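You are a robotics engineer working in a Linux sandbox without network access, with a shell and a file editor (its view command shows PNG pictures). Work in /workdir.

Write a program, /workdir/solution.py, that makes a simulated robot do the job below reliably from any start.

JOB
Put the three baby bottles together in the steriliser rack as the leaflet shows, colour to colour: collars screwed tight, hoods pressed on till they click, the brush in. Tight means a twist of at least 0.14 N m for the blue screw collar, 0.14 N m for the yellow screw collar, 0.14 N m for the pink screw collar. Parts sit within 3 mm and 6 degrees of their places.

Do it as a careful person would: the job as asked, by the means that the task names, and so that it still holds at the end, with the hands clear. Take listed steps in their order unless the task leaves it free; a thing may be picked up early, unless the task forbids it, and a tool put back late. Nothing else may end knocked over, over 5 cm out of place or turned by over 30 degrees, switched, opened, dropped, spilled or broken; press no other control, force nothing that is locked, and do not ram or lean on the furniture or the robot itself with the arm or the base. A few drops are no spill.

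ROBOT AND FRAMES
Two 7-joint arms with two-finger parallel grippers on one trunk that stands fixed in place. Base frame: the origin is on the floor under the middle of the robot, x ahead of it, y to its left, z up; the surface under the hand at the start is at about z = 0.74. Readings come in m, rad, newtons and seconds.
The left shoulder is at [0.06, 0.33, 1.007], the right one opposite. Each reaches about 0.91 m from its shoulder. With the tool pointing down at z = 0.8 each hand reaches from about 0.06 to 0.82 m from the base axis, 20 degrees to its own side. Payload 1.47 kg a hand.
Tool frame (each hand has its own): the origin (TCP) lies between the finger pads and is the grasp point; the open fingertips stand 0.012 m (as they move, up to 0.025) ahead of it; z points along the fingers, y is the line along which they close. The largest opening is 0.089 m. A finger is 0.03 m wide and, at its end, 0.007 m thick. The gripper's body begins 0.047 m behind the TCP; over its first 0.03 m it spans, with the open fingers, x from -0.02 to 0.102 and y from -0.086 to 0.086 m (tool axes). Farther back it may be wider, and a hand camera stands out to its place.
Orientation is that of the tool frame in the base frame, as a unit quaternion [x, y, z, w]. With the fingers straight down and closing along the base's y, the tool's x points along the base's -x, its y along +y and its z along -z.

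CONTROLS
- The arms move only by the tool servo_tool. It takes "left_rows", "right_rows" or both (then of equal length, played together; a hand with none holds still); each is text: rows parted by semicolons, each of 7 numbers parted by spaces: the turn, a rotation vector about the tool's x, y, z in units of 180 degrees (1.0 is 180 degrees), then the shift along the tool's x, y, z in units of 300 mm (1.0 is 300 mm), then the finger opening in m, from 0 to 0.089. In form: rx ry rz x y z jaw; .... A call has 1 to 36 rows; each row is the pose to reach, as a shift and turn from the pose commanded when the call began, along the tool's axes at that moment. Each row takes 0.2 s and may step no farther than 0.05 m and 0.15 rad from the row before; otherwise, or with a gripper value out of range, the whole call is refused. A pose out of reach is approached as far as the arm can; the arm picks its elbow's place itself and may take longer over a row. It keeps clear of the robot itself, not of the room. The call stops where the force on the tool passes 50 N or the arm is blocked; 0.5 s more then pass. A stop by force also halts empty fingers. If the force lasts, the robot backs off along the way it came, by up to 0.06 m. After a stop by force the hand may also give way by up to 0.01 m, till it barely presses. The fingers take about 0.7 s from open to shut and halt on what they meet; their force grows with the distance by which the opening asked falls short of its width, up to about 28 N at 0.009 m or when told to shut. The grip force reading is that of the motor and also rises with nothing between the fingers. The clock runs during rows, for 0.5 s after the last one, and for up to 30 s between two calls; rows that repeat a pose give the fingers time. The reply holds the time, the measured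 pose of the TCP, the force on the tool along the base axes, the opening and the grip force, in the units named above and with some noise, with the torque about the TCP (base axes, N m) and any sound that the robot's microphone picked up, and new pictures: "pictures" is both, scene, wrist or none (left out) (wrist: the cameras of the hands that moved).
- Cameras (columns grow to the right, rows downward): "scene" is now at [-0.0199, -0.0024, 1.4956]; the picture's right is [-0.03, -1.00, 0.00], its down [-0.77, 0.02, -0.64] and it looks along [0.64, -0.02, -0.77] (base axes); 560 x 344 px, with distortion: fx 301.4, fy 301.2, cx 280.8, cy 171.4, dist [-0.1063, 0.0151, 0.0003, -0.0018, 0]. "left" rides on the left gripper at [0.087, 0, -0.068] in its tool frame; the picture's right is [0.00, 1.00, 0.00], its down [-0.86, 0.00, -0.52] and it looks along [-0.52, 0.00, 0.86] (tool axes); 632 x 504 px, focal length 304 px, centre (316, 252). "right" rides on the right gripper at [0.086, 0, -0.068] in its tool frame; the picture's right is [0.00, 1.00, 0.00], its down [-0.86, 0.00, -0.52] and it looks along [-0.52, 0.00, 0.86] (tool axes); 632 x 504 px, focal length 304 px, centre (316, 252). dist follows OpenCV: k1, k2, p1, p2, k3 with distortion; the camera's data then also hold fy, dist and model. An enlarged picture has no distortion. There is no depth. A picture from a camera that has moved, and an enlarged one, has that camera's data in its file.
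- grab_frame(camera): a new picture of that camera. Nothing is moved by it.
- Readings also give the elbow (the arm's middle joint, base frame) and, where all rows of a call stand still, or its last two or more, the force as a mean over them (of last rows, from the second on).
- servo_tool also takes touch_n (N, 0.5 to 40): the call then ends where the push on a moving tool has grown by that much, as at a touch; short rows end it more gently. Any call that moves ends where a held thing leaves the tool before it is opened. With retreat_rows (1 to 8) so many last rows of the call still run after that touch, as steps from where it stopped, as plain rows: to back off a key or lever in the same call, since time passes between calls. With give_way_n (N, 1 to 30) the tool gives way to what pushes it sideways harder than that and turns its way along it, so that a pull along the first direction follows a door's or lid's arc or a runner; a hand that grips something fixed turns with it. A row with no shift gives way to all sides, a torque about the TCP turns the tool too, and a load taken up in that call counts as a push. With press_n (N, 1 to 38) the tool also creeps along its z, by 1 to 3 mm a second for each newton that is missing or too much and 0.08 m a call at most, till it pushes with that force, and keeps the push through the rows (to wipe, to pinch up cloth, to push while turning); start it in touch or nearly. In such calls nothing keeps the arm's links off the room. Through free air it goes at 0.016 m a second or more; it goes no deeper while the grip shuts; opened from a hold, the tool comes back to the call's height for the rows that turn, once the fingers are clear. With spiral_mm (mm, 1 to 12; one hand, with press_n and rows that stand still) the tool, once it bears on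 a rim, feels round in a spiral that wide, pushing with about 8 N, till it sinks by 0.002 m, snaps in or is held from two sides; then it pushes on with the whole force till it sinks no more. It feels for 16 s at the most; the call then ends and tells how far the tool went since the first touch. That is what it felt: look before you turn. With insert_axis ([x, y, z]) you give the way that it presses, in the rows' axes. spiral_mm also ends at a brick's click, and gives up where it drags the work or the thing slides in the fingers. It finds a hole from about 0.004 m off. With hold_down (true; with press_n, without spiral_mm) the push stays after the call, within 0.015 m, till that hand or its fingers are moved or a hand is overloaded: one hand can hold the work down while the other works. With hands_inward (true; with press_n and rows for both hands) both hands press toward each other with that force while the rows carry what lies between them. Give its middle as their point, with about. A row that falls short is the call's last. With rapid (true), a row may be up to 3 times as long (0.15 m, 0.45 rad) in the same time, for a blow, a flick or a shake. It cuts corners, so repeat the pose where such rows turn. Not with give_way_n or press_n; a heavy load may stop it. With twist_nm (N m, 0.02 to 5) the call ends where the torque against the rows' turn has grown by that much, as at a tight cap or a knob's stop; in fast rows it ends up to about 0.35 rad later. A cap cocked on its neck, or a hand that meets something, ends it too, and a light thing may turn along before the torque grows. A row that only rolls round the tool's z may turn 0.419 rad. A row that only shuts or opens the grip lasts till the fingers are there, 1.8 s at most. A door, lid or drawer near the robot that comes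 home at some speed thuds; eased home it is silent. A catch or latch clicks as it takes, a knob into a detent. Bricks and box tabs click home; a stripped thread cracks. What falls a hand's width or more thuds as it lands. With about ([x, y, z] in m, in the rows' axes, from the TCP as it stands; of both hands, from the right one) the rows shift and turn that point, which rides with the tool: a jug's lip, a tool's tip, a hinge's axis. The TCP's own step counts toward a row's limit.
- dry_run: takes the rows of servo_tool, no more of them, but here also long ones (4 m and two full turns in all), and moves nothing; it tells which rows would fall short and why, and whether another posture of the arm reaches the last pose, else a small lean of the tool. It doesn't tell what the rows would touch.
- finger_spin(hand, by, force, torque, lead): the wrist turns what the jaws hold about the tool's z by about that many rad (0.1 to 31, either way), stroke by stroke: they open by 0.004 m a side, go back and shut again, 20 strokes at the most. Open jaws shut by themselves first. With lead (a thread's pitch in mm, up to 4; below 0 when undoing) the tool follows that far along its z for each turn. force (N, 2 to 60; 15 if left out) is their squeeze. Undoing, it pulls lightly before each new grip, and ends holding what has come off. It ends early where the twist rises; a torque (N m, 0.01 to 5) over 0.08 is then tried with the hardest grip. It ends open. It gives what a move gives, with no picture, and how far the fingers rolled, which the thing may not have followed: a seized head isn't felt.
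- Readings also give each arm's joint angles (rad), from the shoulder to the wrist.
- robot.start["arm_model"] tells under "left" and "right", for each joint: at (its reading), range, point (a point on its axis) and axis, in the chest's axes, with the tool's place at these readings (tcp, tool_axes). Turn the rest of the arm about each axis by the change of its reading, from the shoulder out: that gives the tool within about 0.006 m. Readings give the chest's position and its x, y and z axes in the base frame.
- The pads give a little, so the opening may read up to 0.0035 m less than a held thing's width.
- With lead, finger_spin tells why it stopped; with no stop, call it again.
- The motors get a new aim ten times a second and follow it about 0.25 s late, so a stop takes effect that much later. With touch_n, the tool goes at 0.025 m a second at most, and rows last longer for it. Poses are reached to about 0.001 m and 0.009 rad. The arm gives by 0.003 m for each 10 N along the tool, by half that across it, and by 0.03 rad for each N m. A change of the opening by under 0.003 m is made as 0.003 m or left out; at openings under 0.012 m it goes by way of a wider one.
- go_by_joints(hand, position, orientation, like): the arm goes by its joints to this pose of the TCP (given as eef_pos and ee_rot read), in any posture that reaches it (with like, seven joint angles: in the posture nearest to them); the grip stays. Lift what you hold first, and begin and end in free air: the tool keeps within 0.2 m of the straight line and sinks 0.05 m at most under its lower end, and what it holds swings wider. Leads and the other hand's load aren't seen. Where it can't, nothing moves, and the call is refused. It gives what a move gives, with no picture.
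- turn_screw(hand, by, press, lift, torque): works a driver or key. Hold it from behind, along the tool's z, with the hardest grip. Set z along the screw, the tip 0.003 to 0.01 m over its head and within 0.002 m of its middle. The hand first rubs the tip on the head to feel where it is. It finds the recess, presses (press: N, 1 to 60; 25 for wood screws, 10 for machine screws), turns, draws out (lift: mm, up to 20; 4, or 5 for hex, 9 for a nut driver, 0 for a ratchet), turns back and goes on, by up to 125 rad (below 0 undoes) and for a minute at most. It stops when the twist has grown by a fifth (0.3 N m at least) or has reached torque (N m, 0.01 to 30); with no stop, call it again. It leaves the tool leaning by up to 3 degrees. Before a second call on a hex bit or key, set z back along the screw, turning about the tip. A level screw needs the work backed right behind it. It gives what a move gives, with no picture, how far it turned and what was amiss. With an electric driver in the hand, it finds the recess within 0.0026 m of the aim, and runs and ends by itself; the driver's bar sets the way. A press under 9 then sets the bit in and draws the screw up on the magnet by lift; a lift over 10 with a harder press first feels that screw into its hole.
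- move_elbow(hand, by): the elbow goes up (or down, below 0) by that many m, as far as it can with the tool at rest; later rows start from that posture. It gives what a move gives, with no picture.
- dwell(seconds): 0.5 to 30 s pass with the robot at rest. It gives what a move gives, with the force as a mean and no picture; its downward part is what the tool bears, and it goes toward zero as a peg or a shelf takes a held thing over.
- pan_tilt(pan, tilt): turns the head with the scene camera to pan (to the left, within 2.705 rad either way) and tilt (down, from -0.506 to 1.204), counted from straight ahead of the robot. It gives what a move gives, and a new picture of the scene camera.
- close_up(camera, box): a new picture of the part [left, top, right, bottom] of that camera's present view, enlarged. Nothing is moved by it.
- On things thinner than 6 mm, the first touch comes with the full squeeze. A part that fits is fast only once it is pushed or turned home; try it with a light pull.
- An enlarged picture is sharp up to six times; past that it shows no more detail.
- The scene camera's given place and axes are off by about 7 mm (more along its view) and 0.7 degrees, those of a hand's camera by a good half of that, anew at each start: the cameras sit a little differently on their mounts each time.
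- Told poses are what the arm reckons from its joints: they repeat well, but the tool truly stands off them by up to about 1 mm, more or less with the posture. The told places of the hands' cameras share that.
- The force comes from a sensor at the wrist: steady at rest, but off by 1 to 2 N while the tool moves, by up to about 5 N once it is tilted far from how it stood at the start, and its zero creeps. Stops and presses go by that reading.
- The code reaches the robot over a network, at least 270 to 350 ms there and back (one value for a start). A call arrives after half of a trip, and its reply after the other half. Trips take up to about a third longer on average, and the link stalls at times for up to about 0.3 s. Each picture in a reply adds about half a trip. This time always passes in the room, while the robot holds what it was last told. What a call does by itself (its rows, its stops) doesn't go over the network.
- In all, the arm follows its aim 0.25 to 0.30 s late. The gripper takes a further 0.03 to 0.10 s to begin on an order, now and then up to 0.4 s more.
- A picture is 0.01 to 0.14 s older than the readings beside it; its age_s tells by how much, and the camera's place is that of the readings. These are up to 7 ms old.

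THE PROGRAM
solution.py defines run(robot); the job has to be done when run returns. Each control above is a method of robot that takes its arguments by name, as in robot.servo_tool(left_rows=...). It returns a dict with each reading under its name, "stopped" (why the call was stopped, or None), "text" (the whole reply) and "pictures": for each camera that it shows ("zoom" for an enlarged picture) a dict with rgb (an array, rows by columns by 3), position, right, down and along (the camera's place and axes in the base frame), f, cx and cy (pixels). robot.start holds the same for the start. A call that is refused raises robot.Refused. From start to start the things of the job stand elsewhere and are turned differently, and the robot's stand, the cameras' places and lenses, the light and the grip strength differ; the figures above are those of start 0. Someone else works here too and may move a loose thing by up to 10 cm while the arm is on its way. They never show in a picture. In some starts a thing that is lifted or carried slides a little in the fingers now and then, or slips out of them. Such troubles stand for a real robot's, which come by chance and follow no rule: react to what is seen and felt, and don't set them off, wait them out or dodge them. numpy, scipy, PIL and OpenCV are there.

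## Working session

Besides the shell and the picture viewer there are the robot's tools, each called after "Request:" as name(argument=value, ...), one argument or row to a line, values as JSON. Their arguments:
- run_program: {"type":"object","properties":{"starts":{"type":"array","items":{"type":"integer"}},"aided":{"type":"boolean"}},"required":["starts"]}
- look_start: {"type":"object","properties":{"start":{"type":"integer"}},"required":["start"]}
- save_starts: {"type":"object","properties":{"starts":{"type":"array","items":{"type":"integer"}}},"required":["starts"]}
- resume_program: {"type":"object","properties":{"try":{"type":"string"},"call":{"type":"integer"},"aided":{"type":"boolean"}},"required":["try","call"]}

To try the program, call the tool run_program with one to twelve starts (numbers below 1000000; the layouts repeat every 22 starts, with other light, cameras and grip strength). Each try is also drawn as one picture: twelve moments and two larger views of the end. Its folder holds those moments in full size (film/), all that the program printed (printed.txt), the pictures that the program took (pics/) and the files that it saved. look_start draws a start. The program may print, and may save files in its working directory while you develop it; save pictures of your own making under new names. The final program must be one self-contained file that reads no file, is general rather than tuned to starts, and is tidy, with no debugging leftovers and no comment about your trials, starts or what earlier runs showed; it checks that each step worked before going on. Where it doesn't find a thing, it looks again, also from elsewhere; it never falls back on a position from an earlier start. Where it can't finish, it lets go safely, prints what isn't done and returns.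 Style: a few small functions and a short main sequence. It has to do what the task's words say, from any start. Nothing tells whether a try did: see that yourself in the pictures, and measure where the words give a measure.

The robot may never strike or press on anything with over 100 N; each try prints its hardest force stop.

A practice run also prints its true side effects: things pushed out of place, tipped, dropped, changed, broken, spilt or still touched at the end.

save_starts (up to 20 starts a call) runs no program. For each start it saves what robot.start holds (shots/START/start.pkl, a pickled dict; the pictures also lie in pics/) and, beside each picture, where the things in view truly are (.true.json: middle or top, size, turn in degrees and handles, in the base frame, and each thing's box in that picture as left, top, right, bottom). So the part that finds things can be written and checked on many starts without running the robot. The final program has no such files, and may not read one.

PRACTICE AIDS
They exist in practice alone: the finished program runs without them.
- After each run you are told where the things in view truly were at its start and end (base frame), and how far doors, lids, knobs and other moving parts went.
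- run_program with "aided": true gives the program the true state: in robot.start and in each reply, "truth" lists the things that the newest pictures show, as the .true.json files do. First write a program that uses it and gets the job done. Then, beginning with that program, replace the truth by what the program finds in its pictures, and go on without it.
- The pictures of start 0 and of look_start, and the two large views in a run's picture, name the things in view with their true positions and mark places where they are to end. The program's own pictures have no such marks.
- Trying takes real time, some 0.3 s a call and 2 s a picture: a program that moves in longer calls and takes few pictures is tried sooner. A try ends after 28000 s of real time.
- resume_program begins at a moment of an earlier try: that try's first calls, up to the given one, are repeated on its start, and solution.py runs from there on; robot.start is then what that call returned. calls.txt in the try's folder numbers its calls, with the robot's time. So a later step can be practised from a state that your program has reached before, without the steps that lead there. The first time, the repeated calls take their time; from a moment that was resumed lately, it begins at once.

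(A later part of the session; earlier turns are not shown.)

Request:
run_program(
  starts=[85,107,89,90,94,97,98,99,100,102,104,106],
  aided=true,
)

```text
start 85: the program ran to its end; ended at 1287 s after 455 calls; force stops 0; side effects: none; picture: runs/056_start85/film.png
truly, at the start (base frame, m): blue baby bottle middle [0.814, -0.209, 0.796], turned 87.0 degrees; vent tube middle [0.655, 0.382, 0.766], turned 161.0 degrees; rubber teat middle [0.713, 0.234, 0.773], turned 15.0 degrees; yellow baby bottle middle [0.685, 0.07, 0.808], turned -161.0 degrees; vent tube middle [0.753, 0.501, 0.754], turned 162.0 degrees; rubber teat middle [0.482, 0.467, 0.768], turned -64.0 degrees; pink baby bottle middle [0.729, -0.107, 0.808], turned -74.0 degrees; vent tube middle [0.47, 0.377, 0.762], turned -86.0 degrees; rubber teat middle [0.545, 0.336, 0.773], turned 127.0 degrees; teat brush middle [0.681, -0.032, 0.808], turned -128.0 degrees; blue screw collar middle [0.535, -0.14, 0.766], turned 62.0 degrees; blue bottle hood middle [0.378, 0.303, 0.761], turned 20.0 degrees; yellow screw collar middle [0.598, -0.306, 0.766], turned 177.0 degrees; yellow bottle hood middle [0.614, -0.194, 0.773], turned 178.0 degrees; pink screw collar middle [0.444, -0.014, 0.762], turned 136.0 degrees; pink bottle hood middle [0.729, 0.351, 0.773], turned 176.0 degrees
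truly, at the end (base frame, m): blue baby bottle middle [0.545, 0.148, 0.816], turned 118.0 degrees; yellow baby bottle middle [0.545, 0.053, 0.816], turned -177.0 degrees; pink baby bottle middle [0.545, -0.042, 0.816], turned -62.0 degrees; teat brush middle [0.607, 0.005, 0.816], turned -121.0 degrees; blue screw collar middle [0.545, 0.148, 0.874], turned 104.0 degrees; blue bottle hood middle [0.545, 0.148, 0.904], turned -50.0 degrees; yellow screw collar middle [0.545, 0.053, 0.874], turned -142.0 degrees; yellow bottle hood middle [0.545, 0.053, 0.904], turned -153.0 degrees; pink screw collar middle [0.545, -0.042, 0.874], turned 147.0 degrees; pink bottle hood middle [0.545, -0.042, 0.904], turned 149.0 degrees
Looking again: the blue hood had to be moved first.
All done.
real 1796 s, sim 1286.9 s

start 107: the program crashed; ended at 1209 s after 424 calls; force stops 0; side effects: none; picture: runs/056_start107/film.png
truly, at the start (base frame, m): blue baby bottle middle [0.814, -0.209, 0.796], turned 87.0 degrees; vent tube middle [0.655, 0.382, 0.766], turned 161.0 degrees; rubber teat middle [0.713, 0.234, 0.773], turned 15.0 degrees; yellow baby bottle middle [0.685, 0.07, 0.808], turned -161.0 degrees; vent tube middle [0.753, 0.501, 0.754], turned 162.0 degrees; rubber teat middle [0.482, 0.467, 0.768], turned -64.0 degrees; pink baby bottle middle [0.729, -0.107, 0.808], turned -74.0 degrees; vent tube middle [0.47, 0.377, 0.762], turned -86.0 degrees; rubber teat middle [0.545, 0.336, 0.773], turned 127.0 degrees; teat brush middle [0.681, -0.032, 0.808], turned -128.0 degrees; blue screw collar middle [0.535, -0.14, 0.766], turned 62.0 degrees; blue bottle hood middle [0.378, 0.303, 0.761], turned 20.0 degrees; yellow screw collar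 middle [0.598, -0.306, 0.766], turned 177.0 degrees; yellow bottle hood middle [0.614, -0.194, 0.773], turned 178.0 degrees; pink screw collar middle [0.444, -0.014, 0.762], turned 136.0 degrees; pink bottle hood middle [0.729, 0.351, 0.773], turned 176.0 degrees
truly, at the end (base frame, m): blue baby bottle middle [0.543, 0.149, 0.816], turned 114.0 degrees; yellow baby bottle middle [0.543, 0.054, 0.816], turned -173.0 degrees; rubber teat middle [0.544, 0.149, 0.897], turned 173.0 degrees; pink baby bottle middle [0.543, -0.041, 0.816], turned -69.0 degrees; teat brush middle [0.604, 0.006, 0.816], turned -121.0 degrees; blue screw collar middle [0.543, 0.149, 0.874], turned 87.0 degrees; blue bottle hood middle [0.411, 0.248, 0.765], turned -53.0 degrees; yellow screw collar middle [0.543, 0.054, 0.874], turned -145.0 degrees; yellow bottle hood middle [0.543, 0.054, 0.905], turned -158.0 degrees; pink screw collar middle [0.543, -0.041, 0.874], turned -118.0 degrees; pink bottle hood middle [0.543, -0.041, 0.905], turned 148.0 degrees; steriliser rack middle [0.566, 0.054, 0.77], turned -90.0 degrees; green drying board middle [0.618, 0.053, 0.769], turned -90.0 degrees
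Looking again: stopped in row 2 (left hand): the held thing left the tool; the commanded pose is now the measured one.
Traceback (most recent call last):
  File "solution.py", line 1626, in run
    try: _run(SPY)
         ~~~~^^^^^
  File "solution.py", line 1527, in run
    perform(scene, rig, *job)
    ~~~~~~~^^^^^^^^^^^^^^^^^^
  File "solution.py", line 1608, in perform
    try: _perform(scene, rig, kind, slot)
         ~~~~~~~~^^^^^^^^^^^^^^^^^^^^^^^^
  File "solution.py", line 1509, in perform
    assemble(scene, rig, kind, slot)
    ~~~~~~~~^^^^^^^^^^^^^^^^^^^^^^^^
  File "solution.py", line 1413, in assemble
    shift(scene, rig, part, seat)
    ~~~~~^^^^^^^^^^^^^^^^^^^^^^^^
  File "solution.py", line 1355, in shift
    set_down(scene, way.hand, goal)
    ~~~~~~~~^^^^^^^^^^^^^^^^^^^^^^^
  File "solution.py", line 1341, in set_down
    way = holding(scene, hand, goal)
  File "solution.py", line 1285, in holding
    options = [Grasp(inv(spun(hand.held.pose, spin)), hand.span, 0) for spin in SPINS[:6] / 6]
                              ^^^^^^^^^^^^^^
AttributeError: 'NoneType' object has no attribute 'pose'

start 89: the program ran to its end; ended at 1347 s after 477 calls; force stops 0; side effects: none; picture: runs/056_start89/film.png
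truly, at the start (base frame, m): blue baby bottle middle [0.681, -0.312, 0.808], turned 89.0 degrees; vent tube middle [0.553, 0.405, 0.766], turned -168.0 degrees; rubber teat middle [0.793, 0.352, 0.768], turned 4.0 degrees; yellow baby bottle middle [0.677, 0.178, 0.808], turned -173.0 degrees; vent tube middle [0.672, 0.414, 0.766], turned -51.0 degrees; rubber teat middle [0.414, 0.332, 0.752], turned -103.0 degrees; pink baby bottle middle [0.69, -0.046, 0.808], turned 170.0 degrees; vent tube middle [0.452, 0.02, 0.777], turned -169.0 degrees; rubber teat middle [0.626, 0.263, 0.773], turned -25.0 degrees; teat brush middle [0.823, -0.209, 0.796], turned 30.0 degrees; blue screw collar middle [0.501, -0.137, 0.766], turned 119.0 degrees; blue bottle hood middle [0.683, 0.042, 0.773], turned -148.0 degrees; yellow screw collar middle [0.464, -0.347, 0.762], turned -77.0 degrees; yellow bottle hood middle [0.614, -0.298, 0.773], turned -88.0 degrees; pink screw collar middle [0.616, -0.222, 0.766], turned 178.0 degrees; pink bottle hood middle [0.763, 0.434, 0.773], turned 176.0 degrees
truly, at the end (base frame, m): blue baby bottle middle [0.544, 0.147, 0.816], turned 136.0 degrees; yellow baby bottle middle [0.544, 0.052, 0.816], turned 153.0 degrees; pink baby bottle middle [0.544, -0.042, 0.816], turned 168.0 degrees; teat brush middle [0.605, 0.006, 0.816], turned 55.0 degrees; blue screw collar middle [0.544, 0.147, 0.874], turned 162.0 degrees; blue bottle hood middle [0.544, 0.147, 0.904], turned -130.0 degrees; yellow screw collar middle [0.544, 0.052, 0.875], turned 111.0 degrees; yellow bottle hood middle [0.544, 0.052, 0.905], turned -43.0 degrees; pink screw collar middle [0.544, -0.042, 0.874], turned 174.0 degrees; pink bottle hood middle [0.544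, -0.042, 0.904], turned 131.0 degrees
Looking again: the part does not sit in its place.
Looking again: the part does not sit in its place.
All done.
real 1973 s, sim 1347.3 s

start 90: the program ran to its end; ended at 1388 s after 482 calls; force stops 0; side effects: none; picture: runs/056_start90/film.png
truly, at the start (base frame, m): blue baby bottle middle [0.689, -0.193, 0.808], turned -36.0 degrees; vent tube middle [0.649, 0.195, 0.766], turned -152.0 degrees; rubber teat middle [0.733, 0.28, 0.773], turned -160.0 degrees; yellow baby bottle middle [0.723, 0.193, 0.808], turned -90.0 degrees; vent tube middle [0.673, 0.339, 0.766], turned -145.0 degrees; rubber teat middle [0.439, 0.337, 0.767], turned -26.0 degrees; pink baby bottle middle [0.712, -0.37, 0.808], turned -145.0 degrees; vent tube middle [0.609, 0.409, 0.777], turned -6.0 degrees; rubber teat middle [0.722, -0.012, 0.773], turned 123.0 degrees; teat brush middle [0.757, -0.099, 0.808], turned -32.0 degrees; blue screw collar middle [0.446, -0.248, 0.763], turned -90.0 degrees; blue bottle hood middle [0.723, 0.093, 0.773], turned 90.0 degrees; yellow screw collar middle [0.463, -0.162, 0.766], turned 94.0 degrees; yellow bottle hood middle [0.443, -0.364, 0.769], turned 23.0 degrees; pink screw collar middle [0.443, -0.023, 0.762], turned -105.0 degrees; pink bottle hood middle [0.789, 0.356, 0.77], turned 171.0 degrees
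truly, at the end (base frame, m): blue baby bottle middle [0.545, 0.097, 0.816], turned -12.0 degrees; yellow baby bottle middle [0.544, 0.003, 0.816], turned -131.0 degrees; pink baby bottle middle [0.544, -0.092, 0.816], turned -125.0 degrees; teat brush middle [0.605, -0.045, 0.816], turned -12.0 degrees; blue screw collar middle [0.545, 0.097, 0.874], turned 32.0 degrees; blue bottle hood middle [0.545, 0.097, 0.904], turned 95.0 degrees; yellow screw collar middle [0.544, 0.003, 0.874], turned 88.0 degrees; yellow bottle hood middle [0.544, 0.003, 0.904], turned 130.0 degrees; pink screw collar middle [0.544, -0.092, 0.874], turned -127.0 degrees; pink bottle hood middle [0.544, -0.092, 0.904], turned -179.0 degrees
Looking again: the pink hood does not go in.
All done.
real 2108 s, sim 1387.9 s

start 94: the program ran to its end; ended at 1288 s after 447 calls; force stops 0; side effects: none; picture: runs/056_start94/film.png
truly, at the start (base frame, m): blue baby bottle middle [0.729, -0.141, 0.808], turned -111.0 degrees; vent tube middle [0.524, 0.413, 0.777], turned 41.0 degrees; rubber teat middle [0.724, 0.287, 0.773], turned 9.0 degrees; yellow baby bottle middle [0.603, 0.389, 0.808], turned 117.0 degrees; vent tube middle [0.663, 0.06, 0.766], turned 3.0 degrees; rubber teat middle [0.442, 0.307, 0.767], turned 174.0 degrees; pink baby bottle middle [0.699, -0.358, 0.808], turned 15.0 degrees; vent tube middle [0.655, 0.305, 0.766], turned 16.0 degrees; rubber teat middle [0.439, -0.044, 0.767], turned -108.0 degrees; teat brush middle [0.723, -0.077, 0.808], turned 90.0 degrees; blue screw collar middle [0.473, -0.343, 0.766], turned 76.0 degrees; blue bottle hood middle [0.649, 0.213, 0.773], turned 84.0 degrees; yellow screw collar middle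 [0.513, -0.221, 0.766], turned -36.0 degrees; yellow bottle hood middle [0.59, -0.31, 0.773], turned -149.0 degrees; pink screw collar middle [0.6, -0.407, 0.764], turned -161.0 degrees; pink bottle hood middle [0.733, 0.391, 0.773], turned 30.0 degrees
truly, at the end (base frame, m): blue baby bottle middle [0.543, 0.098, 0.816], turned -83.0 degrees; yellow baby bottle middle [0.543, 0.003, 0.816], turned 80.0 degrees; pink baby bottle middle [0.543, -0.091, 0.816], turned 40.0 degrees; teat brush middle [0.605, -0.044, 0.816], turned 52.0 degrees; blue screw collar middle [0.543, 0.098, 0.874], turned 83.0 degrees; blue bottle hood middle [0.543, 0.098, 0.904], turned 80.0 degrees; yellow screw collar middle [0.543, 0.003, 0.874], turned -16.0 degrees; yellow bottle hood middle [0.543, 0.003, 0.904], turned -107.0 degrees; pink screw collar middle [0.543, -0.091, 0.874], turned -70.0 degrees; pink bottle hood middle [0.543, -0.091, 0.904], turned -20.0 degrees
Looking again: the blue collar is not where it was.
All done.
real 1961 s, sim 1288.0 s

start 97: the program ran to its end; ended at 1254 s after 437 calls; force stops 0; side effects: none; picture: runs/056_start97/film.png
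truly, at the start (base frame, m): blue baby bottle middle [0.702, -0.22, 0.808], turned 27.0 degrees; rubber teat middle [0.615, 0.418, 0.773], turned 111.0 degrees; yellow baby bottle middle [0.712, 0.285, 0.808], turned 86.0 degrees; vent tube middle [0.57, 0.564, 0.777], turned 3.0 degrees; rubber teat middle [0.728, 0.533, 0.773], turned -34.0 degrees; pink baby bottle middle [0.752, -0.133, 0.808], turned -166.0 degrees; vent tube middle [0.696, 0.354, 0.766], turned -107.0 degrees; rubber teat middle [0.461, 0.19, 0.773], turned -21.0 degrees; teat brush middle [0.708, 0.035, 0.808], turned 20.0 degrees; blue screw collar middle [0.464, -0.113, 0.766], turned -123.0 degrees; blue bottle hood middle [0.739, 0.185, 0.773], turned 24.0 degrees; yellow screw collar middle [0.476, -0.217, 0.766], turned 50.0 degrees; yellow bottle hood middle [0.623, -0.122, 0.773], turned 90.0 degrees; pink screw collar middle [0.589, -0.217, 0.766], turned -52.0 degrees; pink bottle hood middle [0.649, 0.536, 0.773], turned 139.0 degrees; steriliser rack middle [0.565, 0.153, 0.77], turned -90.0 degrees
truly, at the end (base frame, m): blue baby bottle middle [0.545, 0.249, 0.816], turned 77.0 degrees; yellow baby bottle middle [0.545, 0.153, 0.816], turned 54.0 degrees; pink baby bottle middle [0.545, 0.058, 0.816], turned -147.0 degrees; teat brush middle [0.606, 0.107, 0.816], turned 37.0 degrees; blue screw collar middle [0.545, 0.249, 0.874], turned -88.0 degrees; blue bottle hood middle [0.545, 0.249, 0.904], turned 37.0 degrees; yellow screw collar middle [0.545, 0.153, 0.874], turned 126.0 degrees; yellow bottle hood middle [0.545, 0.153, 0.904], turned 123.0 degrees; pink screw collar middle [0.545, 0.058, 0.874], turned 22.0 degrees; pink bottle hood middle [0.545, 0.058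, 0.904], turned 104.0 degrees
Looking again: the pink collar is not where it was.
All done.
real 1776 s, sim 1253.7 s

start 98: the program ran to its end; ended at 1424 s after 480 calls; force stops 0; side effects: none; picture: runs/056_start98/film.png
truly, at the start (base frame, m): blue baby bottle middle [0.694, -0.259, 0.808], turned 109.0 degrees; vent tube middle [0.454, 0.131, 0.76], turned 31.0 degrees; rubber teat middle [0.442, 0.414, 0.767], turned 177.0 degrees; yellow baby bottle middle [0.613, 0.26, 0.808], turned -117.0 degrees; vent tube middle [0.774, 0.392, 0.76], turned -128.0 degrees; rubber teat middle [0.677, 0.04, 0.773], turned 3.0 degrees; pink baby bottle middle [0.875, -0.226, 0.768], turned -88.0 degrees; vent tube middle [0.445, 0.223, 0.759], turned 104.0 degrees; rubber teat middle [0.733, 0.08, 0.773], turned 176.0 degrees; teat brush middle [0.735, -0.059, 0.808], turned 35.0 degrees; blue screw collar middle [0.502, -0.165, 0.766], turned 179.0 degrees; blue bottle hood middle [0.683, 0.446, 0.773], turned 128.0 degrees; yellow screw collar middle [0.619, -0.32, 0.766], turned 92.0 degrees; yellow bottle hood middle [0.481, -0.289, 0.773], turned 40.0 degrees; pink screw collar middle [0.596, -0.224, 0.766], turned -24.0 degrees; pink bottle hood middle [0.468, 0.259, 0.773], turned 18.0 degrees
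truly, at the end (base frame, m): blue baby bottle middle [0.545, 0.148, 0.816], turned 156.0 degrees; yellow baby bottle middle [0.545, 0.053, 0.816], turned -152.0 degrees; pink baby bottle middle [0.545, -0.042, 0.816], turned 0.0 degrees; teat brush middle [0.607, 0.006, 0.816], turned 47.0 degrees; blue screw collar middle [0.545, 0.148, 0.874], turned -158.0 degrees; blue bottle hood middle [0.545, 0.148, 0.904], turned 101.0 degrees; yellow screw collar middle [0.545, 0.053, 0.874], turned 131.0 degrees; yellow bottle hood middle [0.545, 0.053, 0.904], turned 87.0 degrees; pink screw collar middle [0.545, -0.042, 0.874], turned -6.0 degrees; pink bottle hood middle [0.545, -0.042, 0.904], turned 2.0 degrees
Looking again: the pink bottle had to be moved first.
Looking again: the left hand falls short.
All done.
real 1998 s, sim 1423.9 s

start 99: the program ran to its end; ended at 1244 s after 423 calls; force stops 0; side effects: none; picture: runs/056_start99/film.png
truly, at the start (base frame, m): blue baby bottle middle [0.723, -0.037, 0.808], turned -90.0 degrees; vent tube middle [0.723, 0.533, 0.766], turned -88.0 degrees; rubber teat middle [0.585, 0.409, 0.773], turned -18.0 degrees; yellow baby bottle middle [0.729, 0.285, 0.808], turned -34.0 degrees; vent tube middle [0.471, 0.567, 0.777], turned 41.0 degrees; rubber teat middle [0.776, 0.403, 0.773], turned -104.0 degrees; pink baby bottle middle [0.744, -0.119, 0.808], turned -81.0 degrees; vent tube middle [0.447, 0.217, 0.777], turned 118.0 degrees; rubber teat middle [0.442, 0.378, 0.767], turned 26.0 degrees; teat brush middle [0.722, 0.047, 0.808], turned -6.0 degrees; blue screw collar middle [0.506, -0.056, 0.766], turned -152.0 degrees; blue bottle hood middle [0.684, 0.175, 0.773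], turned -13.0 degrees; yellow screw collar middle [0.516, -0.223, 0.766], turned 46.0 degrees; yellow bottle hood middle [0.634, -0.243, 0.773], turned 42.0 degrees; pink screw collar middle [0.618, -0.035, 0.766], turned 84.0 degrees; pink bottle hood middle [0.698, 0.428, 0.773], turned -22.0 degrees
truly, at the end (base frame, m): blue baby bottle middle [0.545, 0.248, 0.816], turned -72.0 degrees; yellow baby bottle middle [0.545, 0.153, 0.816], turned -71.0 degrees; pink baby bottle middle [0.545, 0.058, 0.816], turned -98.0 degrees; teat brush middle [0.606, 0.106, 0.816], turned 7.0 degrees; blue screw collar middle [0.545, 0.248, 0.874], turned -110.0 degrees; blue bottle hood middle [0.545, 0.248, 0.904], turned -1.0 degrees; yellow screw collar middle [0.545, 0.153, 0.874], turned 83.0 degrees; yellow bottle hood middle [0.545, 0.153, 0.904], turned 114.0 degrees; pink screw collar middle [0.545, 0.058, 0.874], turned 85.0 degrees; pink bottle hood middle [0.545, 0.058, 0.904], turned -60.0 degrees
All done.
real 1760 s, sim 1243.6 s

start 100: the program ran to its end; ended at 1282 s after 451 calls; force stops 0; side effects: none; picture: runs/056_start100/film.png
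truly, at the start (base frame, m): blue baby bottle middle [0.658, -0.278, 0.808], turned -125.0 degrees; vent tube middle [0.462, 0.312, 0.766], turned 172.0 degrees; rubber teat middle [0.606, 0.263, 0.773], turned -84.0 degrees; yellow baby bottle middle [0.704, -0.017, 0.808], turned 179.0 degrees; vent tube middle [0.471, 0.155, 0.766], turned -6.0 degrees; rubber teat middle [0.753, 0.052, 0.773], turned 13.0 degrees; pink baby bottle middle [0.736, -0.431, 0.808], turned -49.0 degrees; vent tube middle [0.749, 0.314, 0.766], turned -162.0 degrees; rubber teat middle [0.6, 0.396, 0.752], turned 177.0 degrees; teat brush middle [0.675, -0.204, 0.808], turned 165.0 degrees; blue screw collar middle [0.622, -0.391, 0.766], turned -101.0 degrees; blue bottle hood middle [0.586, 0.166, 0.773], turned -85.0 degrees; yellow screw collar middle [0.444, -0.228, 0.762], turned 168.0 degrees; yellow bottle hood middle [0.466, -0.441, 0.77], turned -106.0 degrees; pink screw collar middle [0.45, -0.311, 0.764], turned 142.0 degrees; pink bottle hood middle [0.739, 0.187, 0.773], turned -151.0 degrees
truly, at the end (base frame, m): blue baby bottle middle [0.544, 0.048, 0.816], turned -88.0 degrees; yellow baby bottle middle [0.544, -0.047, 0.816], turned 166.0 degrees; pink baby bottle middle [0.544, -0.142, 0.816], turned -6.0 degrees; teat brush middle [0.605, -0.094, 0.816], turned -180.0 degrees; blue screw collar middle [0.544, 0.048, 0.874], turned -67.0 degrees; blue bottle hood middle [0.544, 0.048, 0.904], turned -93.0 degrees; yellow screw collar middle [0.544, -0.047, 0.874], turned 153.0 degrees; yellow bottle hood middle [0.544, -0.047, 0.904], turned -105.0 degrees; pink screw collar middle [0.544, -0.142, 0.874], turned -123.0 degrees; pink bottle hood middle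 [0.544, -0.142, 0.904], turned -173.0 degrees
Looking again: stopped (right hand): the held thing left the tool; the commanded pose is now the measured one.
All done.
real 1834 s, sim 1282.3 s

start 102: the program ran to its end; ended at 1335 s after 447 calls; force stops 0; side effects: none; picture: runs/056_start102/film.png
truly, at the start (base frame, m): blue baby bottle middle [0.721, -0.022, 0.808], turned -168.0 degrees; vent tube middle [0.608, 0.419, 0.766], turned 98.0 degrees; rubber teat middle [0.794, 0.489, 0.767], turned -91.0 degrees; yellow baby bottle middle [0.684, 0.519, 0.808], turned 34.0 degrees; vent tube middle [0.562, 0.567, 0.777], turned 59.0 degrees; rubber teat middle [0.439, 0.22, 0.767], turned 156.0 degrees; pink baby bottle middle [0.746, -0.226, 0.808], turned 136.0 degrees; vent tube middle [0.453, 0.306, 0.777], turned 79.0 degrees; rubber teat middle [0.748, 0.207, 0.773], turned -175.0 degrees; teat brush middle [0.74, -0.116, 0.808], turned -40.0 degrees; blue screw collar middle [0.446, -0.044, 0.763], turned 43.0 degrees; blue bottle hood middle [0.478, 0.42, 0.773], turned -7.0 degrees; yellow screw collar middle [0.577, -0.198, 0.766], turned -35.0 degrees; yellow bottle hood middle [0.623, -0.122, 0.773], turned 90.0 degrees; pink screw collar middle [0.581, -0.041, 0.766], turned 30.0 degrees; pink bottle hood middle [0.72, 0.403, 0.773], turned -101.0 degrees
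truly, at the end (base frame, m): blue baby bottle middle [0.544, 0.247, 0.816], turned -151.0 degrees; yellow baby bottle middle [0.544, 0.153, 0.816], turned -11.0 degrees; pink baby bottle middle [0.544, 0.058, 0.816], turned 156.0 degrees; teat brush middle [0.605, 0.106, 0.816], turned -10.0 degrees; blue screw collar middle [0.544, 0.247, 0.874], turned 68.0 degrees; blue bottle hood middle [0.544, 0.247, 0.904], turned -24.0 degrees; yellow screw collar middle [0.544, 0.153, 0.874], turned -11.0 degrees; yellow bottle hood middle [0.544, 0.153, 0.904], turned 122.0 degrees; pink screw collar middle [0.544, 0.058, 0.874], turned 30.0 degrees; pink bottle hood middle [0.544, 0.058, 0.904], turned -123.0 degrees
Looking again: the teat had to be moved first.
All done.
real 1906 s, sim 1334.9 s

start 104: the program ran to its end; ended at 1390 s after 463 calls; force stops 0; side effects: none; picture: runs/056_start104/film.png
truly, at the start (base frame, m): blue baby bottle middle [0.679, -0.261, 0.808], turned -127.0 degrees; vent tube middle [0.462, 0.422, 0.759], turned -127.0 degrees; rubber teat middle [0.592, 0.438, 0.773], turned -128.0 degrees; yellow baby bottle middle [0.748, 0.242, 0.808], turned 94.0 degrees; vent tube middle [0.607, 0.25, 0.766], turned 170.0 degrees; pink baby bottle middle [0.677, -0.027, 0.808], turned 100.0 degrees; vent tube middle [0.719, 0.146, 0.766], turned 65.0 degrees; rubber teat middle [0.538, 0.272, 0.773], turned -1.0 degrees; teat brush middle [0.75, -0.31, 0.808], turned -150.0 degrees; blue screw collar middle [0.544, -0.264, 0.766], turned -97.0 degrees; blue bottle hood middle [0.66, 0.403, 0.773], turned 7.0 degrees; yellow screw collar middle [0.611, -0.159, 0.766], turned -137.0 degrees; yellow bottle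 hood middle [0.446, 0.062, 0.77], turned 135.0 degrees; pink screw collar middle [0.446, -0.127, 0.763], turned -22.0 degrees; pink bottle hood middle [0.674, 0.332, 0.773], turned -73.0 degrees; steriliser rack middle [0.565, 0.053, 0.77], turned -90.0 degrees
truly, at the end (base frame, m): blue baby bottle middle [0.544, 0.148, 0.816], turned -83.0 degrees; yellow baby bottle middle [0.545, 0.053, 0.816], turned 55.0 degrees; pink baby bottle middle [0.545, -0.042, 0.816], turned 105.0 degrees; teat brush middle [0.606, 0.007, 0.816], turned -112.0 degrees; blue screw collar middle [0.544, 0.148, 0.874], turned -68.0 degrees; blue bottle hood middle [0.544, 0.148, 0.904], turned -20.0 degrees; yellow screw collar middle [0.545, 0.053, 0.874], turned -112.0 degrees; yellow bottle hood middle [0.545, 0.053, 0.904], turned 139.0 degrees; pink screw collar middle [0.545, -0.042, 0.874], turned 88.0 degrees; pink bottle hood middle [0.545, -0.042, 0.904], turned -73.0 degrees
Looking again: the teat is not where it was.
Looking again: the yellow hood had to be moved first.
All done.
real 1947 s, sim 1389.8 s

start 106: the program ran to its end; ended at 1224 s after 422 calls; force stops 0; side effects: none; picture: runs/056_start106/film.png
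truly, at the start (base frame, m): blue baby bottle middle [0.806, -0.121, 0.796], turned 121.0 degrees; vent tube middle [0.652, 0.396, 0.766], turned -90.0 degrees; rubber teat middle [0.705, 0.545, 0.773], turned 156.0 degrees; yellow baby bottle middle [0.361, 0.284, 0.768], turned 84.0 degrees; vent tube middle [0.637, 0.326, 0.766], turned -94.0 degrees; rubber teat middle [0.74, 0.353, 0.773], turned -119.0 degrees; pink baby bottle middle [0.683, -0.217, 0.808], turned -74.0 degrees; vent tube middle [0.517, 0.568, 0.76], turned -7.0 degrees; rubber teat middle [0.461, 0.118, 0.773], turned 106.0 degrees; teat brush middle [0.732, -0.039, 0.808], turned -118.0 degrees; blue screw collar middle [0.492, -0.091, 0.766], turned -167.0 degrees; blue bottle hood middle [0.644, 0.477, 0.773], turned 168.0 degrees; yellow screw collar middle [0.626, -0.123, 0.766], turned 65.0 degrees; yellow bottle hood middle [0.608, -0.233, 0.773], turned 5.0 degrees; pink screw collar middle [0.718, 0.168, 0.766], turned 142.0 degrees; pink bottle hood middle [0.559, 0.356, 0.773], turned -51.0 degrees
truly, at the end (base frame, m): blue baby bottle middle [0.544, 0.248, 0.816], turned 154.0 degrees; yellow baby bottle middle [0.544, 0.154, 0.816], turned -74.0 degrees; pink baby bottle middle [0.544, 0.058, 0.816], turned -53.0 degrees; teat brush middle [0.605, 0.107, 0.816], turned -101.0 degrees; blue screw collar middle [0.544, 0.248, 0.874], turned -127.0 degrees; blue bottle hood middle [0.544, 0.248, 0.904], turned 152.0 degrees; yellow screw collar middle [0.544, 0.154, 0.874], turned 91.0 degrees; yellow bottle hood middle [0.544, 0.154, 0.904], turned 20.0 degrees; pink screw collar middle [0.544, 0.058, 0.874], turned 127.0 degrees; pink bottle hood middle [0.544, 0.058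, 0.904], turned -74.0 degrees
All done.
real 1796 s, sim 1223.6 s
```

```bash
cd /workdir; ./sm 056 | grep -v "^real\|All done\|Looking"; ./t3 056_start107 395 430 190
```

```text
--- runs/056_start100 refused 0 offposture 1 OOR 0
#368 TROUBLE stopped (right hand): the held thing left the tool; the commanded pose is now the measured one
--- runs/056_start102 refused 0 offposture 0 OOR 0
#177 TROUBLE the teat had to be moved first
--- runs/056_start104 refused 0 offposture 0 OOR 0
#144 TROUBLE the teat is not where it was
#252 TROUBLE the yellow hood had to be moved first
--- runs/056_start106 refused 1 offposture 0 OOR 0
--- runs/056_start107 refused 1 offposture 0 OOR 0
#176 TROUBLE stopped in row 2 (left hand): the held thing left the tool; the commanded pose is now the measured one
    options = [Grasp(inv(spun(hand.held.pose, spin)), hand.span, 0) for spin in SPINS[:6] / 6]
                              ^^^^^^^^^^^^^^
AttributeError: 'NoneType' object has no attribute 'pose'
--- runs/056_start85 refused 1 offposture 0 OOR 0
#404 TROUBLE the blue hood had to be moved first
--- runs/056_start89 refused 0 offposture 0 OOR 0
#163 TROUBLE the part does not sit in its place
#199 TROUBLE the part does not sit in its place
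--- runs/056_start90 refused 0 offposture 0 OOR 0
#412 TROUBLE the pink hood does not go in
--- runs/056_start94 refused 0 offposture 0 OOR 0
#215 TROUBLE the blue collar is not where it was
--- runs/056_start97 refused 0 offposture 0 OOR 0
#195 TROUBLE the pink collar is not where it was
--- runs/056_start98 refused 2 offposture 1 OOR 3
#50 TROUBLE the pink bottle had to be moved first
#84 TROUBLE the left hand falls short
--- runs/056_start99 refused 0 offposture 0 OOR 0
#395 {pic,r3,T6} p=[0.5417,0.0552,0.9628] F=[-0.1,-0.1,-0.2] w=0.0456 
 fit280 held yellow hood n=1 was=0.80 score=0.79 d=[ 0.1 0. -0. ] rot=0.1 err=[-0.3 0.1 -0.5] tilt 0.2/1
 fit284 yellow bottle n=2 was=0.73 score=0.73 d=[0.1 0.1 0.7] rot=0.0 err=[-0.4 -0.2 0.7] tilt 0.0/0
#396 {r1,T6} p=[0.543,0.0535,0.9642] F=[0.1,0.1,-0.1] w=0.0456 
#397 {r12,T6} p=[0.5432,0.054,0.9189] F=[-0.7,-0.1,3.9] w=0.0491 
#398 {r1} p=[0.5429,0.054,0.9189] F=[0.2,-0.1,-0.1] w=0.0592 
#399 {pic,r7} p=[0.5429,0.0545,1.0367] F=[-0.1,0.2,-0.3] w=0.0592 
 fit285 yellow hood n=1 was=0.72 score=0.77 d=[0.8 0.3 0.9] rot=0.1 err=[0.4 0. 0.9] tilt 0.1/0
 fit286 yellow hood n=1 was=0.72 score=0.77 d=[2.3 1.8 3.1] rot=7.0 err=[1.9 1.6 3.1] tilt 7.0/0
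 == hood pink #399
 way left cost=0.8 w=0.049 slant=0 tilt=0 p=[0.7267 0.3516 0.7879]
#400 go_by {right} p=[0.2992,-0.3565,1.0597] F=[0.2,0.3,-0.1] w=0.0592 
#401 go_by {left} p=[0.7273,0.352,0.908] F=[-0.6,-0.2,-0.2] w=0.0624 
#402 {pic,l2} p=[0.7271,0.3518,0.908] F=[-0.4,-0.2,-0.7] w=0.0592 
 fit287 pink hood n=1 was=0.45 score=0.80 d=[ 1.4 -0.5 0. ] rot=0.0 err=[-0.9 0.1 0.6] tilt 0.0/0
#403 {pic,l3,T6} p=[0.728,0.3509,0.833] F=[-0.3,-0.3,0.0] w=0.0592 
 fit288 pink hood n=2 was=0.88 score=0.88 d=[ 0.2 -0. -0. ] rot=0.0 err=[-0.8 0.1 0.6] tilt 0.0/0
#404 {l2,T6} p=[0.7284,0.3512,0.7881] F=[-0.2,-0.1,-0.4] w=0.0592 
#405 {l1} p=[0.7285,0.3512,0.7883] F=[-0.4,0.0,-0.3] w=0.0456 
#406 {pic,l4} p=[0.7285,0.3515,0.8381] F=[-0.3,-0.3,-0.6] w=0.0456 
 fit289 held pink hood n=1 was=0.84 score=0.86 d=[-0.6 0.1 -0.3] rot=0.1 err=[-1.4 0.4 -0. ] tilt 0.1/0
 way left cost=0.1 w=0.049 slant=0 tilt=0 p=[ 0.5432 -0.0418 0.9201]
#407 {l1} p=[0.7184,0.3509,0.8616] F=[-0.2,-0.1,-0.4] w=0.0456 
#408 go_by {left} p=[0.5436,-0.0407,1.0392] F=[-0.4,-0.4,-0.5] w=0.0456 
#409 {pic,l2} p=[0.5428,-0.0416,1.0397] F=[-0.3,-0.3,-0.5] w=0.0456 
 fit293 held pink hood n=1 was=0.78 score=0.79 d=[ 0.1 -0.1 0.2] rot=0.2 err=[-0.9 0.8 -0.3] tilt 0.1/0
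 fit297 yellow bottle n=1 was=0.56 score=0.72 d=[-0.1 1.3 -0.2] rot=0.0 err=[-0.4 1.1 -0.2] tilt 0.0/0
#410 {pic,l3,T6} p=[0.543,-0.0408,0.9645] F=[-0.3,-0.1,-0.4] w=0.0456 
 fit298 held pink hood n=1 was=0.70 score=0.69 d=[ 0.2 -0.1 -0.1] rot=0.2 err=[-0.5 0.5 -0.5] tilt 0.2/0
 fit302 yellow bottle n=2 was=0.70 score=0.70 d=[ 0.1 -0.5 0.5] rot=0.0 err=[-0.3 0.5 0.5] tilt 0.0/0
#411 {l1,T6} p=[0.543,-0.0408,0.9647] F=[-0.2,0.0,-0.6] w=0.0456 
#412 {l12,T6} p=[0.5433,-0.0411,0.9194] F=[-1.0,-0.4,3.9] w=0.0497 
#413 {l1} p=[0.5432,-0.0409,0.9193] F=[-0.1,-0.1,-0.1] w=0.0595 
#414 {pic,l7} p=[0.5427,-0.0406,1.037] F=[-0.3,-0.2,-0.5] w=0.0595 
 fit303 pink hood n=1 was=0.63 score=0.69 d=[ 0.3 -0.6 1.7] rot=0.0 err=[-0.1 -0.1 1.7] tilt 0.0/0
 fit304 pink hood n=1 was=0.63 score=0.71 d=[ 4. -2.5 6.4] rot=13.1 err=[ 3.6 -2. 6.4] tilt 13.3/0
 == hood blue #414
#415 go_by {left} p=[0.4393,0.0971,0.9705] F=[-0.2,2.1,0.1] w=0.0595 
#416 go_by {left} p=[0.336,0.2344,0.905] F=[0.2,-2.2,-2.5] w=0.0595 
#417 {pic,l3} p=[0.3362,0.2348,0.8543] F=[0.0,-2.2,-2.2] w=0.0595 
 fit305 blue hood n=1 was=0.24 score=0.66 d=[ 0.4 -2.4 0. ] rot=0.0 err=[-1.3 -1. 0.8] tilt 180.0/180
#418 {pic,l3,T6} p=[0.3523,0.2587,0.7971] F=[0.1,-2.4,-2.4] w=0.0595 
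 fit306 blue hood n=2 was=0.61 score=0.65 d=[0.4 0.3 0. ] rot=0.0 err=[-0.9 -0.8 0.8] tilt 180.0/180
#419 {l2,T6} p=[0.3717,0.2929,0.7745] F=[-0.1,-2.3,-2.3] w=0.0595 
#420 {l1} p=[0.3716,0.2925,0.7747] F=[0.1,-2.3,-2.1] w=0.046 
#421 {pic,l4} p=[0.3717,0.2925,0.824] F=[0.1,-2.3,-2.5] w=0.046 
 fit307 held blue hood n=1 was=0.40 score=0.60 d=[0.5 0.7 0.3] rot=0.3 err=[-0.3 -1. 0.1] tilt 179.7/180
 way left cost=0.6 w=0.049 slant=120 tilt=30 p=[0.391 0.294 0.7771]
#422 {l2} p=[0.3711,0.2928,0.874] F=[0.1,-2.2,-2.8] w=0.046 
 REFUSED
#423 {l14} p=[0.3807,0.2936,0.8747] F=[-0.6,0.7,-0.2] w=0.0 stopped in row 14: the held thing left the tool; the commanded pose is now the measured one
```

```bash
cd /workdir; grep "== screw\|== hood\|== press" runs/056_start89/trace.txt | tr -s ' ' | tr '\n' ';'; echo; a=$(grep "== screwing yellow" runs/056_start89/trace.txt | head -1 | sed 's/.*#//; s/ .*//'); awk -v a=$a '/^#/{n=substr($1,2)+0} n>=a&&n<=a+62' runs/056_start89/trace.txt | grep "^#\|fit\|==\|TROU" | sed -E "s/ t=[0-9.]+ real=[0-9]+//; s/ +/ /g; s/, /,/g; s/'//g; s/servo //; s/ q=\[[^]]*\]//; s/(l|r)[a-z]*_rows: /\1/" | cut -c1-170 | tail -42
```

```text
 == screwing yellow #266 t=774.7 real=1036; == screwing pink #310 t=887.0 real=1235; == screwing blue #356 t=1006.0 real=1491; == hood yellow #407 t=1132.5 real=1714; == hood pink #422 t=1172.8 real=1762; == hood blue #437 t=1217.0 real=1820; == pressing yellow #450 t=1256.5 real=1867; == pressing pink #456 t=1276.1 real=1892; == pressing blue #462 t=1293.7 real=1914;
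#294 {l1} p=[0.5427,0.0528,0.8895] F=[1.3,-0.3,1.2] M=[0.02,0.01,0.01] w=0.0619 g=0.0 
#295 {l13} p=[0.5423,0.0527,0.8892] F=[-0.2,-0.2,0.2] M=[0.02,-0.04,0.02] w=0.0619 g=0.0 
#296 {l1} p=[0.5425,0.0523,0.8894] F=[0.1,-0.5,0.3] M=[0.05,0.0,0.01] w=0.0524 g=27.1 
#297 {l15,twist_nm: 0.08} p=[0.5425,0.0532,0.8886] F=[0.1,0.0,0.1] M=[0.12,0.01,-0.06] w=0.0524 g=27.7 stopped in row 15 (left hand): the torque grew by the amount asked;
#298 {l1} p=[0.5425,0.0533,0.8886] F=[0.4,-0.4,0.2] M=[0.03,0.05,0.2] w=0.0524 g=27.8 
#299 {l1} p=[0.5426,0.0532,0.8886] F=[0.1,-0.2,0.1] M=[0.03,-0.03,0.18] w=0.0524 g=27.6 
#300 {l1} p=[0.5429,0.0531,0.8891] F=[1.0,-0.2,1.3] M=[0.0,-0.04,0.01] w=0.0615 g=0.1 
#301 {l13} p=[0.5421,0.0519,0.8884] F=[-0.5,-0.3,0.1] M=[0.03,-0.08,0.0] w=0.0615 g=0.0 
#302 {l1} p=[0.5421,0.0524,0.8885] F=[0.0,-2.3,0.0] M=[0.01,-0.07,0.03] w=0.0527 g=27.7 
#303 {l15,twist_nm: 0.08} p=[0.5421,0.0522,0.8879] F=[-0.3,0.4,-0.2] M=[0.0,-0.04,-0.02] w=0.0527 g=27.2 stopped in row 15 (left hand): the torque grew by the amount aske
#304 {l1} p=[0.5422,0.0528,0.8879] F=[0.1,-0.3,-0.1] M=[0.0,0.01,0.17] w=0.0524 g=27.3 
#305 {l1} p=[0.5423,0.0529,0.8879] F=[0.2,-0.5,0.1] M=[0.06,0.04,0.28] w=0.0524 g=27.0 
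#306 {l1} p=[0.5428,0.0525,0.8887] F=[1.4,-0.7,1.5] M=[0.01,-0.03,0.03] w=0.0629 g=0.0 
#307 {pictures: wrist,l7} p=[0.5422,0.0524,1.0088] F=[-0.4,-0.4,0.2] M=[0.04,-0.06,0.01] w=0.0629 g=0.0 
 fit287 yellow collar n=1 was=0.54 score=0.72 d=[ 1.4 -1.5 3.4] rot=0.4 err=[ 0.2 -0.7 2.4] tilt 0.4/1
 fit288 yellow collar n=1 was=0.54 score=0.78 d=[ 1.3 -1.3 3.7] rot=2.5 err=[ 0.2 -0.5 2.7] tilt 2.5/1
#308 go_by {hand: left} p=[0.2993,0.4621,1.0593] F=[0.3,-0.2,0.3] M=[0.02,0.05,0.0] w=0.0629 g=0.0 
#309 {r1} p=[0.5475,0.0518,0.8227] F=[0.1,0.4,-0.1] M=[-0.01,0.0,-0.04] w=0.0649 g=0.1 
#310 {pictures: wrist,r7} p=[0.4745,0.0517,0.897] F=[0.0,-0.2,-0.1] M=[0.03,0.0,0.03] w=0.0649 g=0.1 
 == screwing pink #310
#311 {r1} p=[0.4746,0.0519,0.922] F=[0.0,0.0,0.2] M=[0.01,0.04,0.0] w=0.0649 g=0.0 
#312 go_by {hand: right} p=[0.2993,-0.3582,1.0597] F=[0.3,0.4,0.0] M=[-0.05,0.05,0.0] w=0.0649 g=0.0 
#313 go_by {hand: left} p=[0.4633,-0.0643,0.9472] F=[0.6,0.0,0.1] M=[-0.07,0.04,-0.02] w=0.0629 g=0.1 
#314 {pictures: wrist,l3} p=[0.4654,-0.0623,0.8976] F=[1.0,0.5,-0.1] M=[-0.08,0.03,-0.05] w=0.0656 g=0.0 
 fit289 pink bottle n=1 was=0.86 score=0.87 d=[ 0.3 0.2 -0.2] rot=0.0 err=[-0.6 0. -0.2] tilt 0.0/0
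#315 {pictures: wrist,l3,touch_n: 6} p=[0.4948,-0.0545,0.8416] F=[1.0,0.2,-0.3] M=[-0.06,0.0,-0.02] w=0.0656 g=0.0 
 fit290 pink bottle n=2 was=0.92 score=0.92 d=[-0.1 0. 0. ] rot=0.0 err=[-0.6 0.1 -0.2] tilt 0.0/0
#316 {l2,touch_n: 6} p=[0.5347,-0.0432,0.8216] F=[1.2,0.4,-0.4] M=[-0.07,-0.01,-0.03] w=0.0656 g=0.0 
#317 {l1} p=[0.5344,-0.0439,0.8221] F=[0.9,0.2,-0.2] M=[-0.06,0.0,-0.03] w=0.0544 g=27.7 
#318 go_by {hand: right} p=[0.5422,-0.0408,1.0118] F=[-0.1,0.3,0.1] M=[-0.03,-0.04,0.01] w=0.0649 g=0.0 
#319 {pictures: wrist,r2} p=[0.5423,-0.0432,1.0117] F=[0.2,0.1,0.1] M=[-0.01,0.02,0.0] w=0.0619 g=0.1 
 fit291 pink collar n=1 was=0.82 score=0.84 d=[-0.3 -0. -0. ] rot=0.0 err=[-1.2 -1.2 -0. ] tilt 0.0/0
#320 {pictures: wrist,r3,touch_n: 6} p=[0.5414,-0.0432,0.937] F=[0.0,0.1,0.2] M=[-0.01,0.01,0.0] w=0.0619 g=0.0 
 fit292 pink collar n=2 was=0.81 score=0.84 d=[ 0.1 -0. -0.6] rot=0.0 err=[-1.1 -1.2 -0.6] tilt 0.0/0
#321 {r2,touch_n: 6} p=[0.5421,-0.0433,0.8913] F=[0.3,-0.2,0.1] M=[0.03,0.05,0.0] w=0.0619 g=0.0 
#322 {r1} p=[0.5421,-0.0434,0.8914] F=[0.2,-0.2,0.2] M=[0.02,0.03,0.01] w=0.052 g=27.7 
#323 {r15,twist_nm: 0.08} p=[0.5416,-0.0424,0.8907] F=[-1.3,3.0,0.0] M=[0.0,0.07,0.02] w=0.052 g=27.5 
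#324 {r1} p=[0.5417,-0.0437,0.8906] F=[0.1,0.3,-0.1] M=[-0.04,0.01,-0.01] w=0.0626 g=0.1 
#325 {r13} p=[0.5418,-0.0431,0.8905] F=[-0.2,-0.2,-0.2] M=[0.03,-0.04,-0.01] w=0.0626 g=0.0 
#326 {r1} p=[0.5418,-0.0432,0.8905] F=[-0.1,-0.4,0.0] M=[0.06,-0.03,-0.01] w=0.0527 g=28.2 
#327 {r15,twist_nm: 0.08} p=[0.5416,-0.0426,0.8896] F=[-2.0,2.7,-0.1] M=[0.0,0.05,0.02] w=0.0527 g=28.3 
#328 {r1} p=[0.5418,-0.0437,0.8898] F=[0.0,0.1,-0.1] M=[-0.01,0.0,-0.01] w=0.0619 g=0.0 
```

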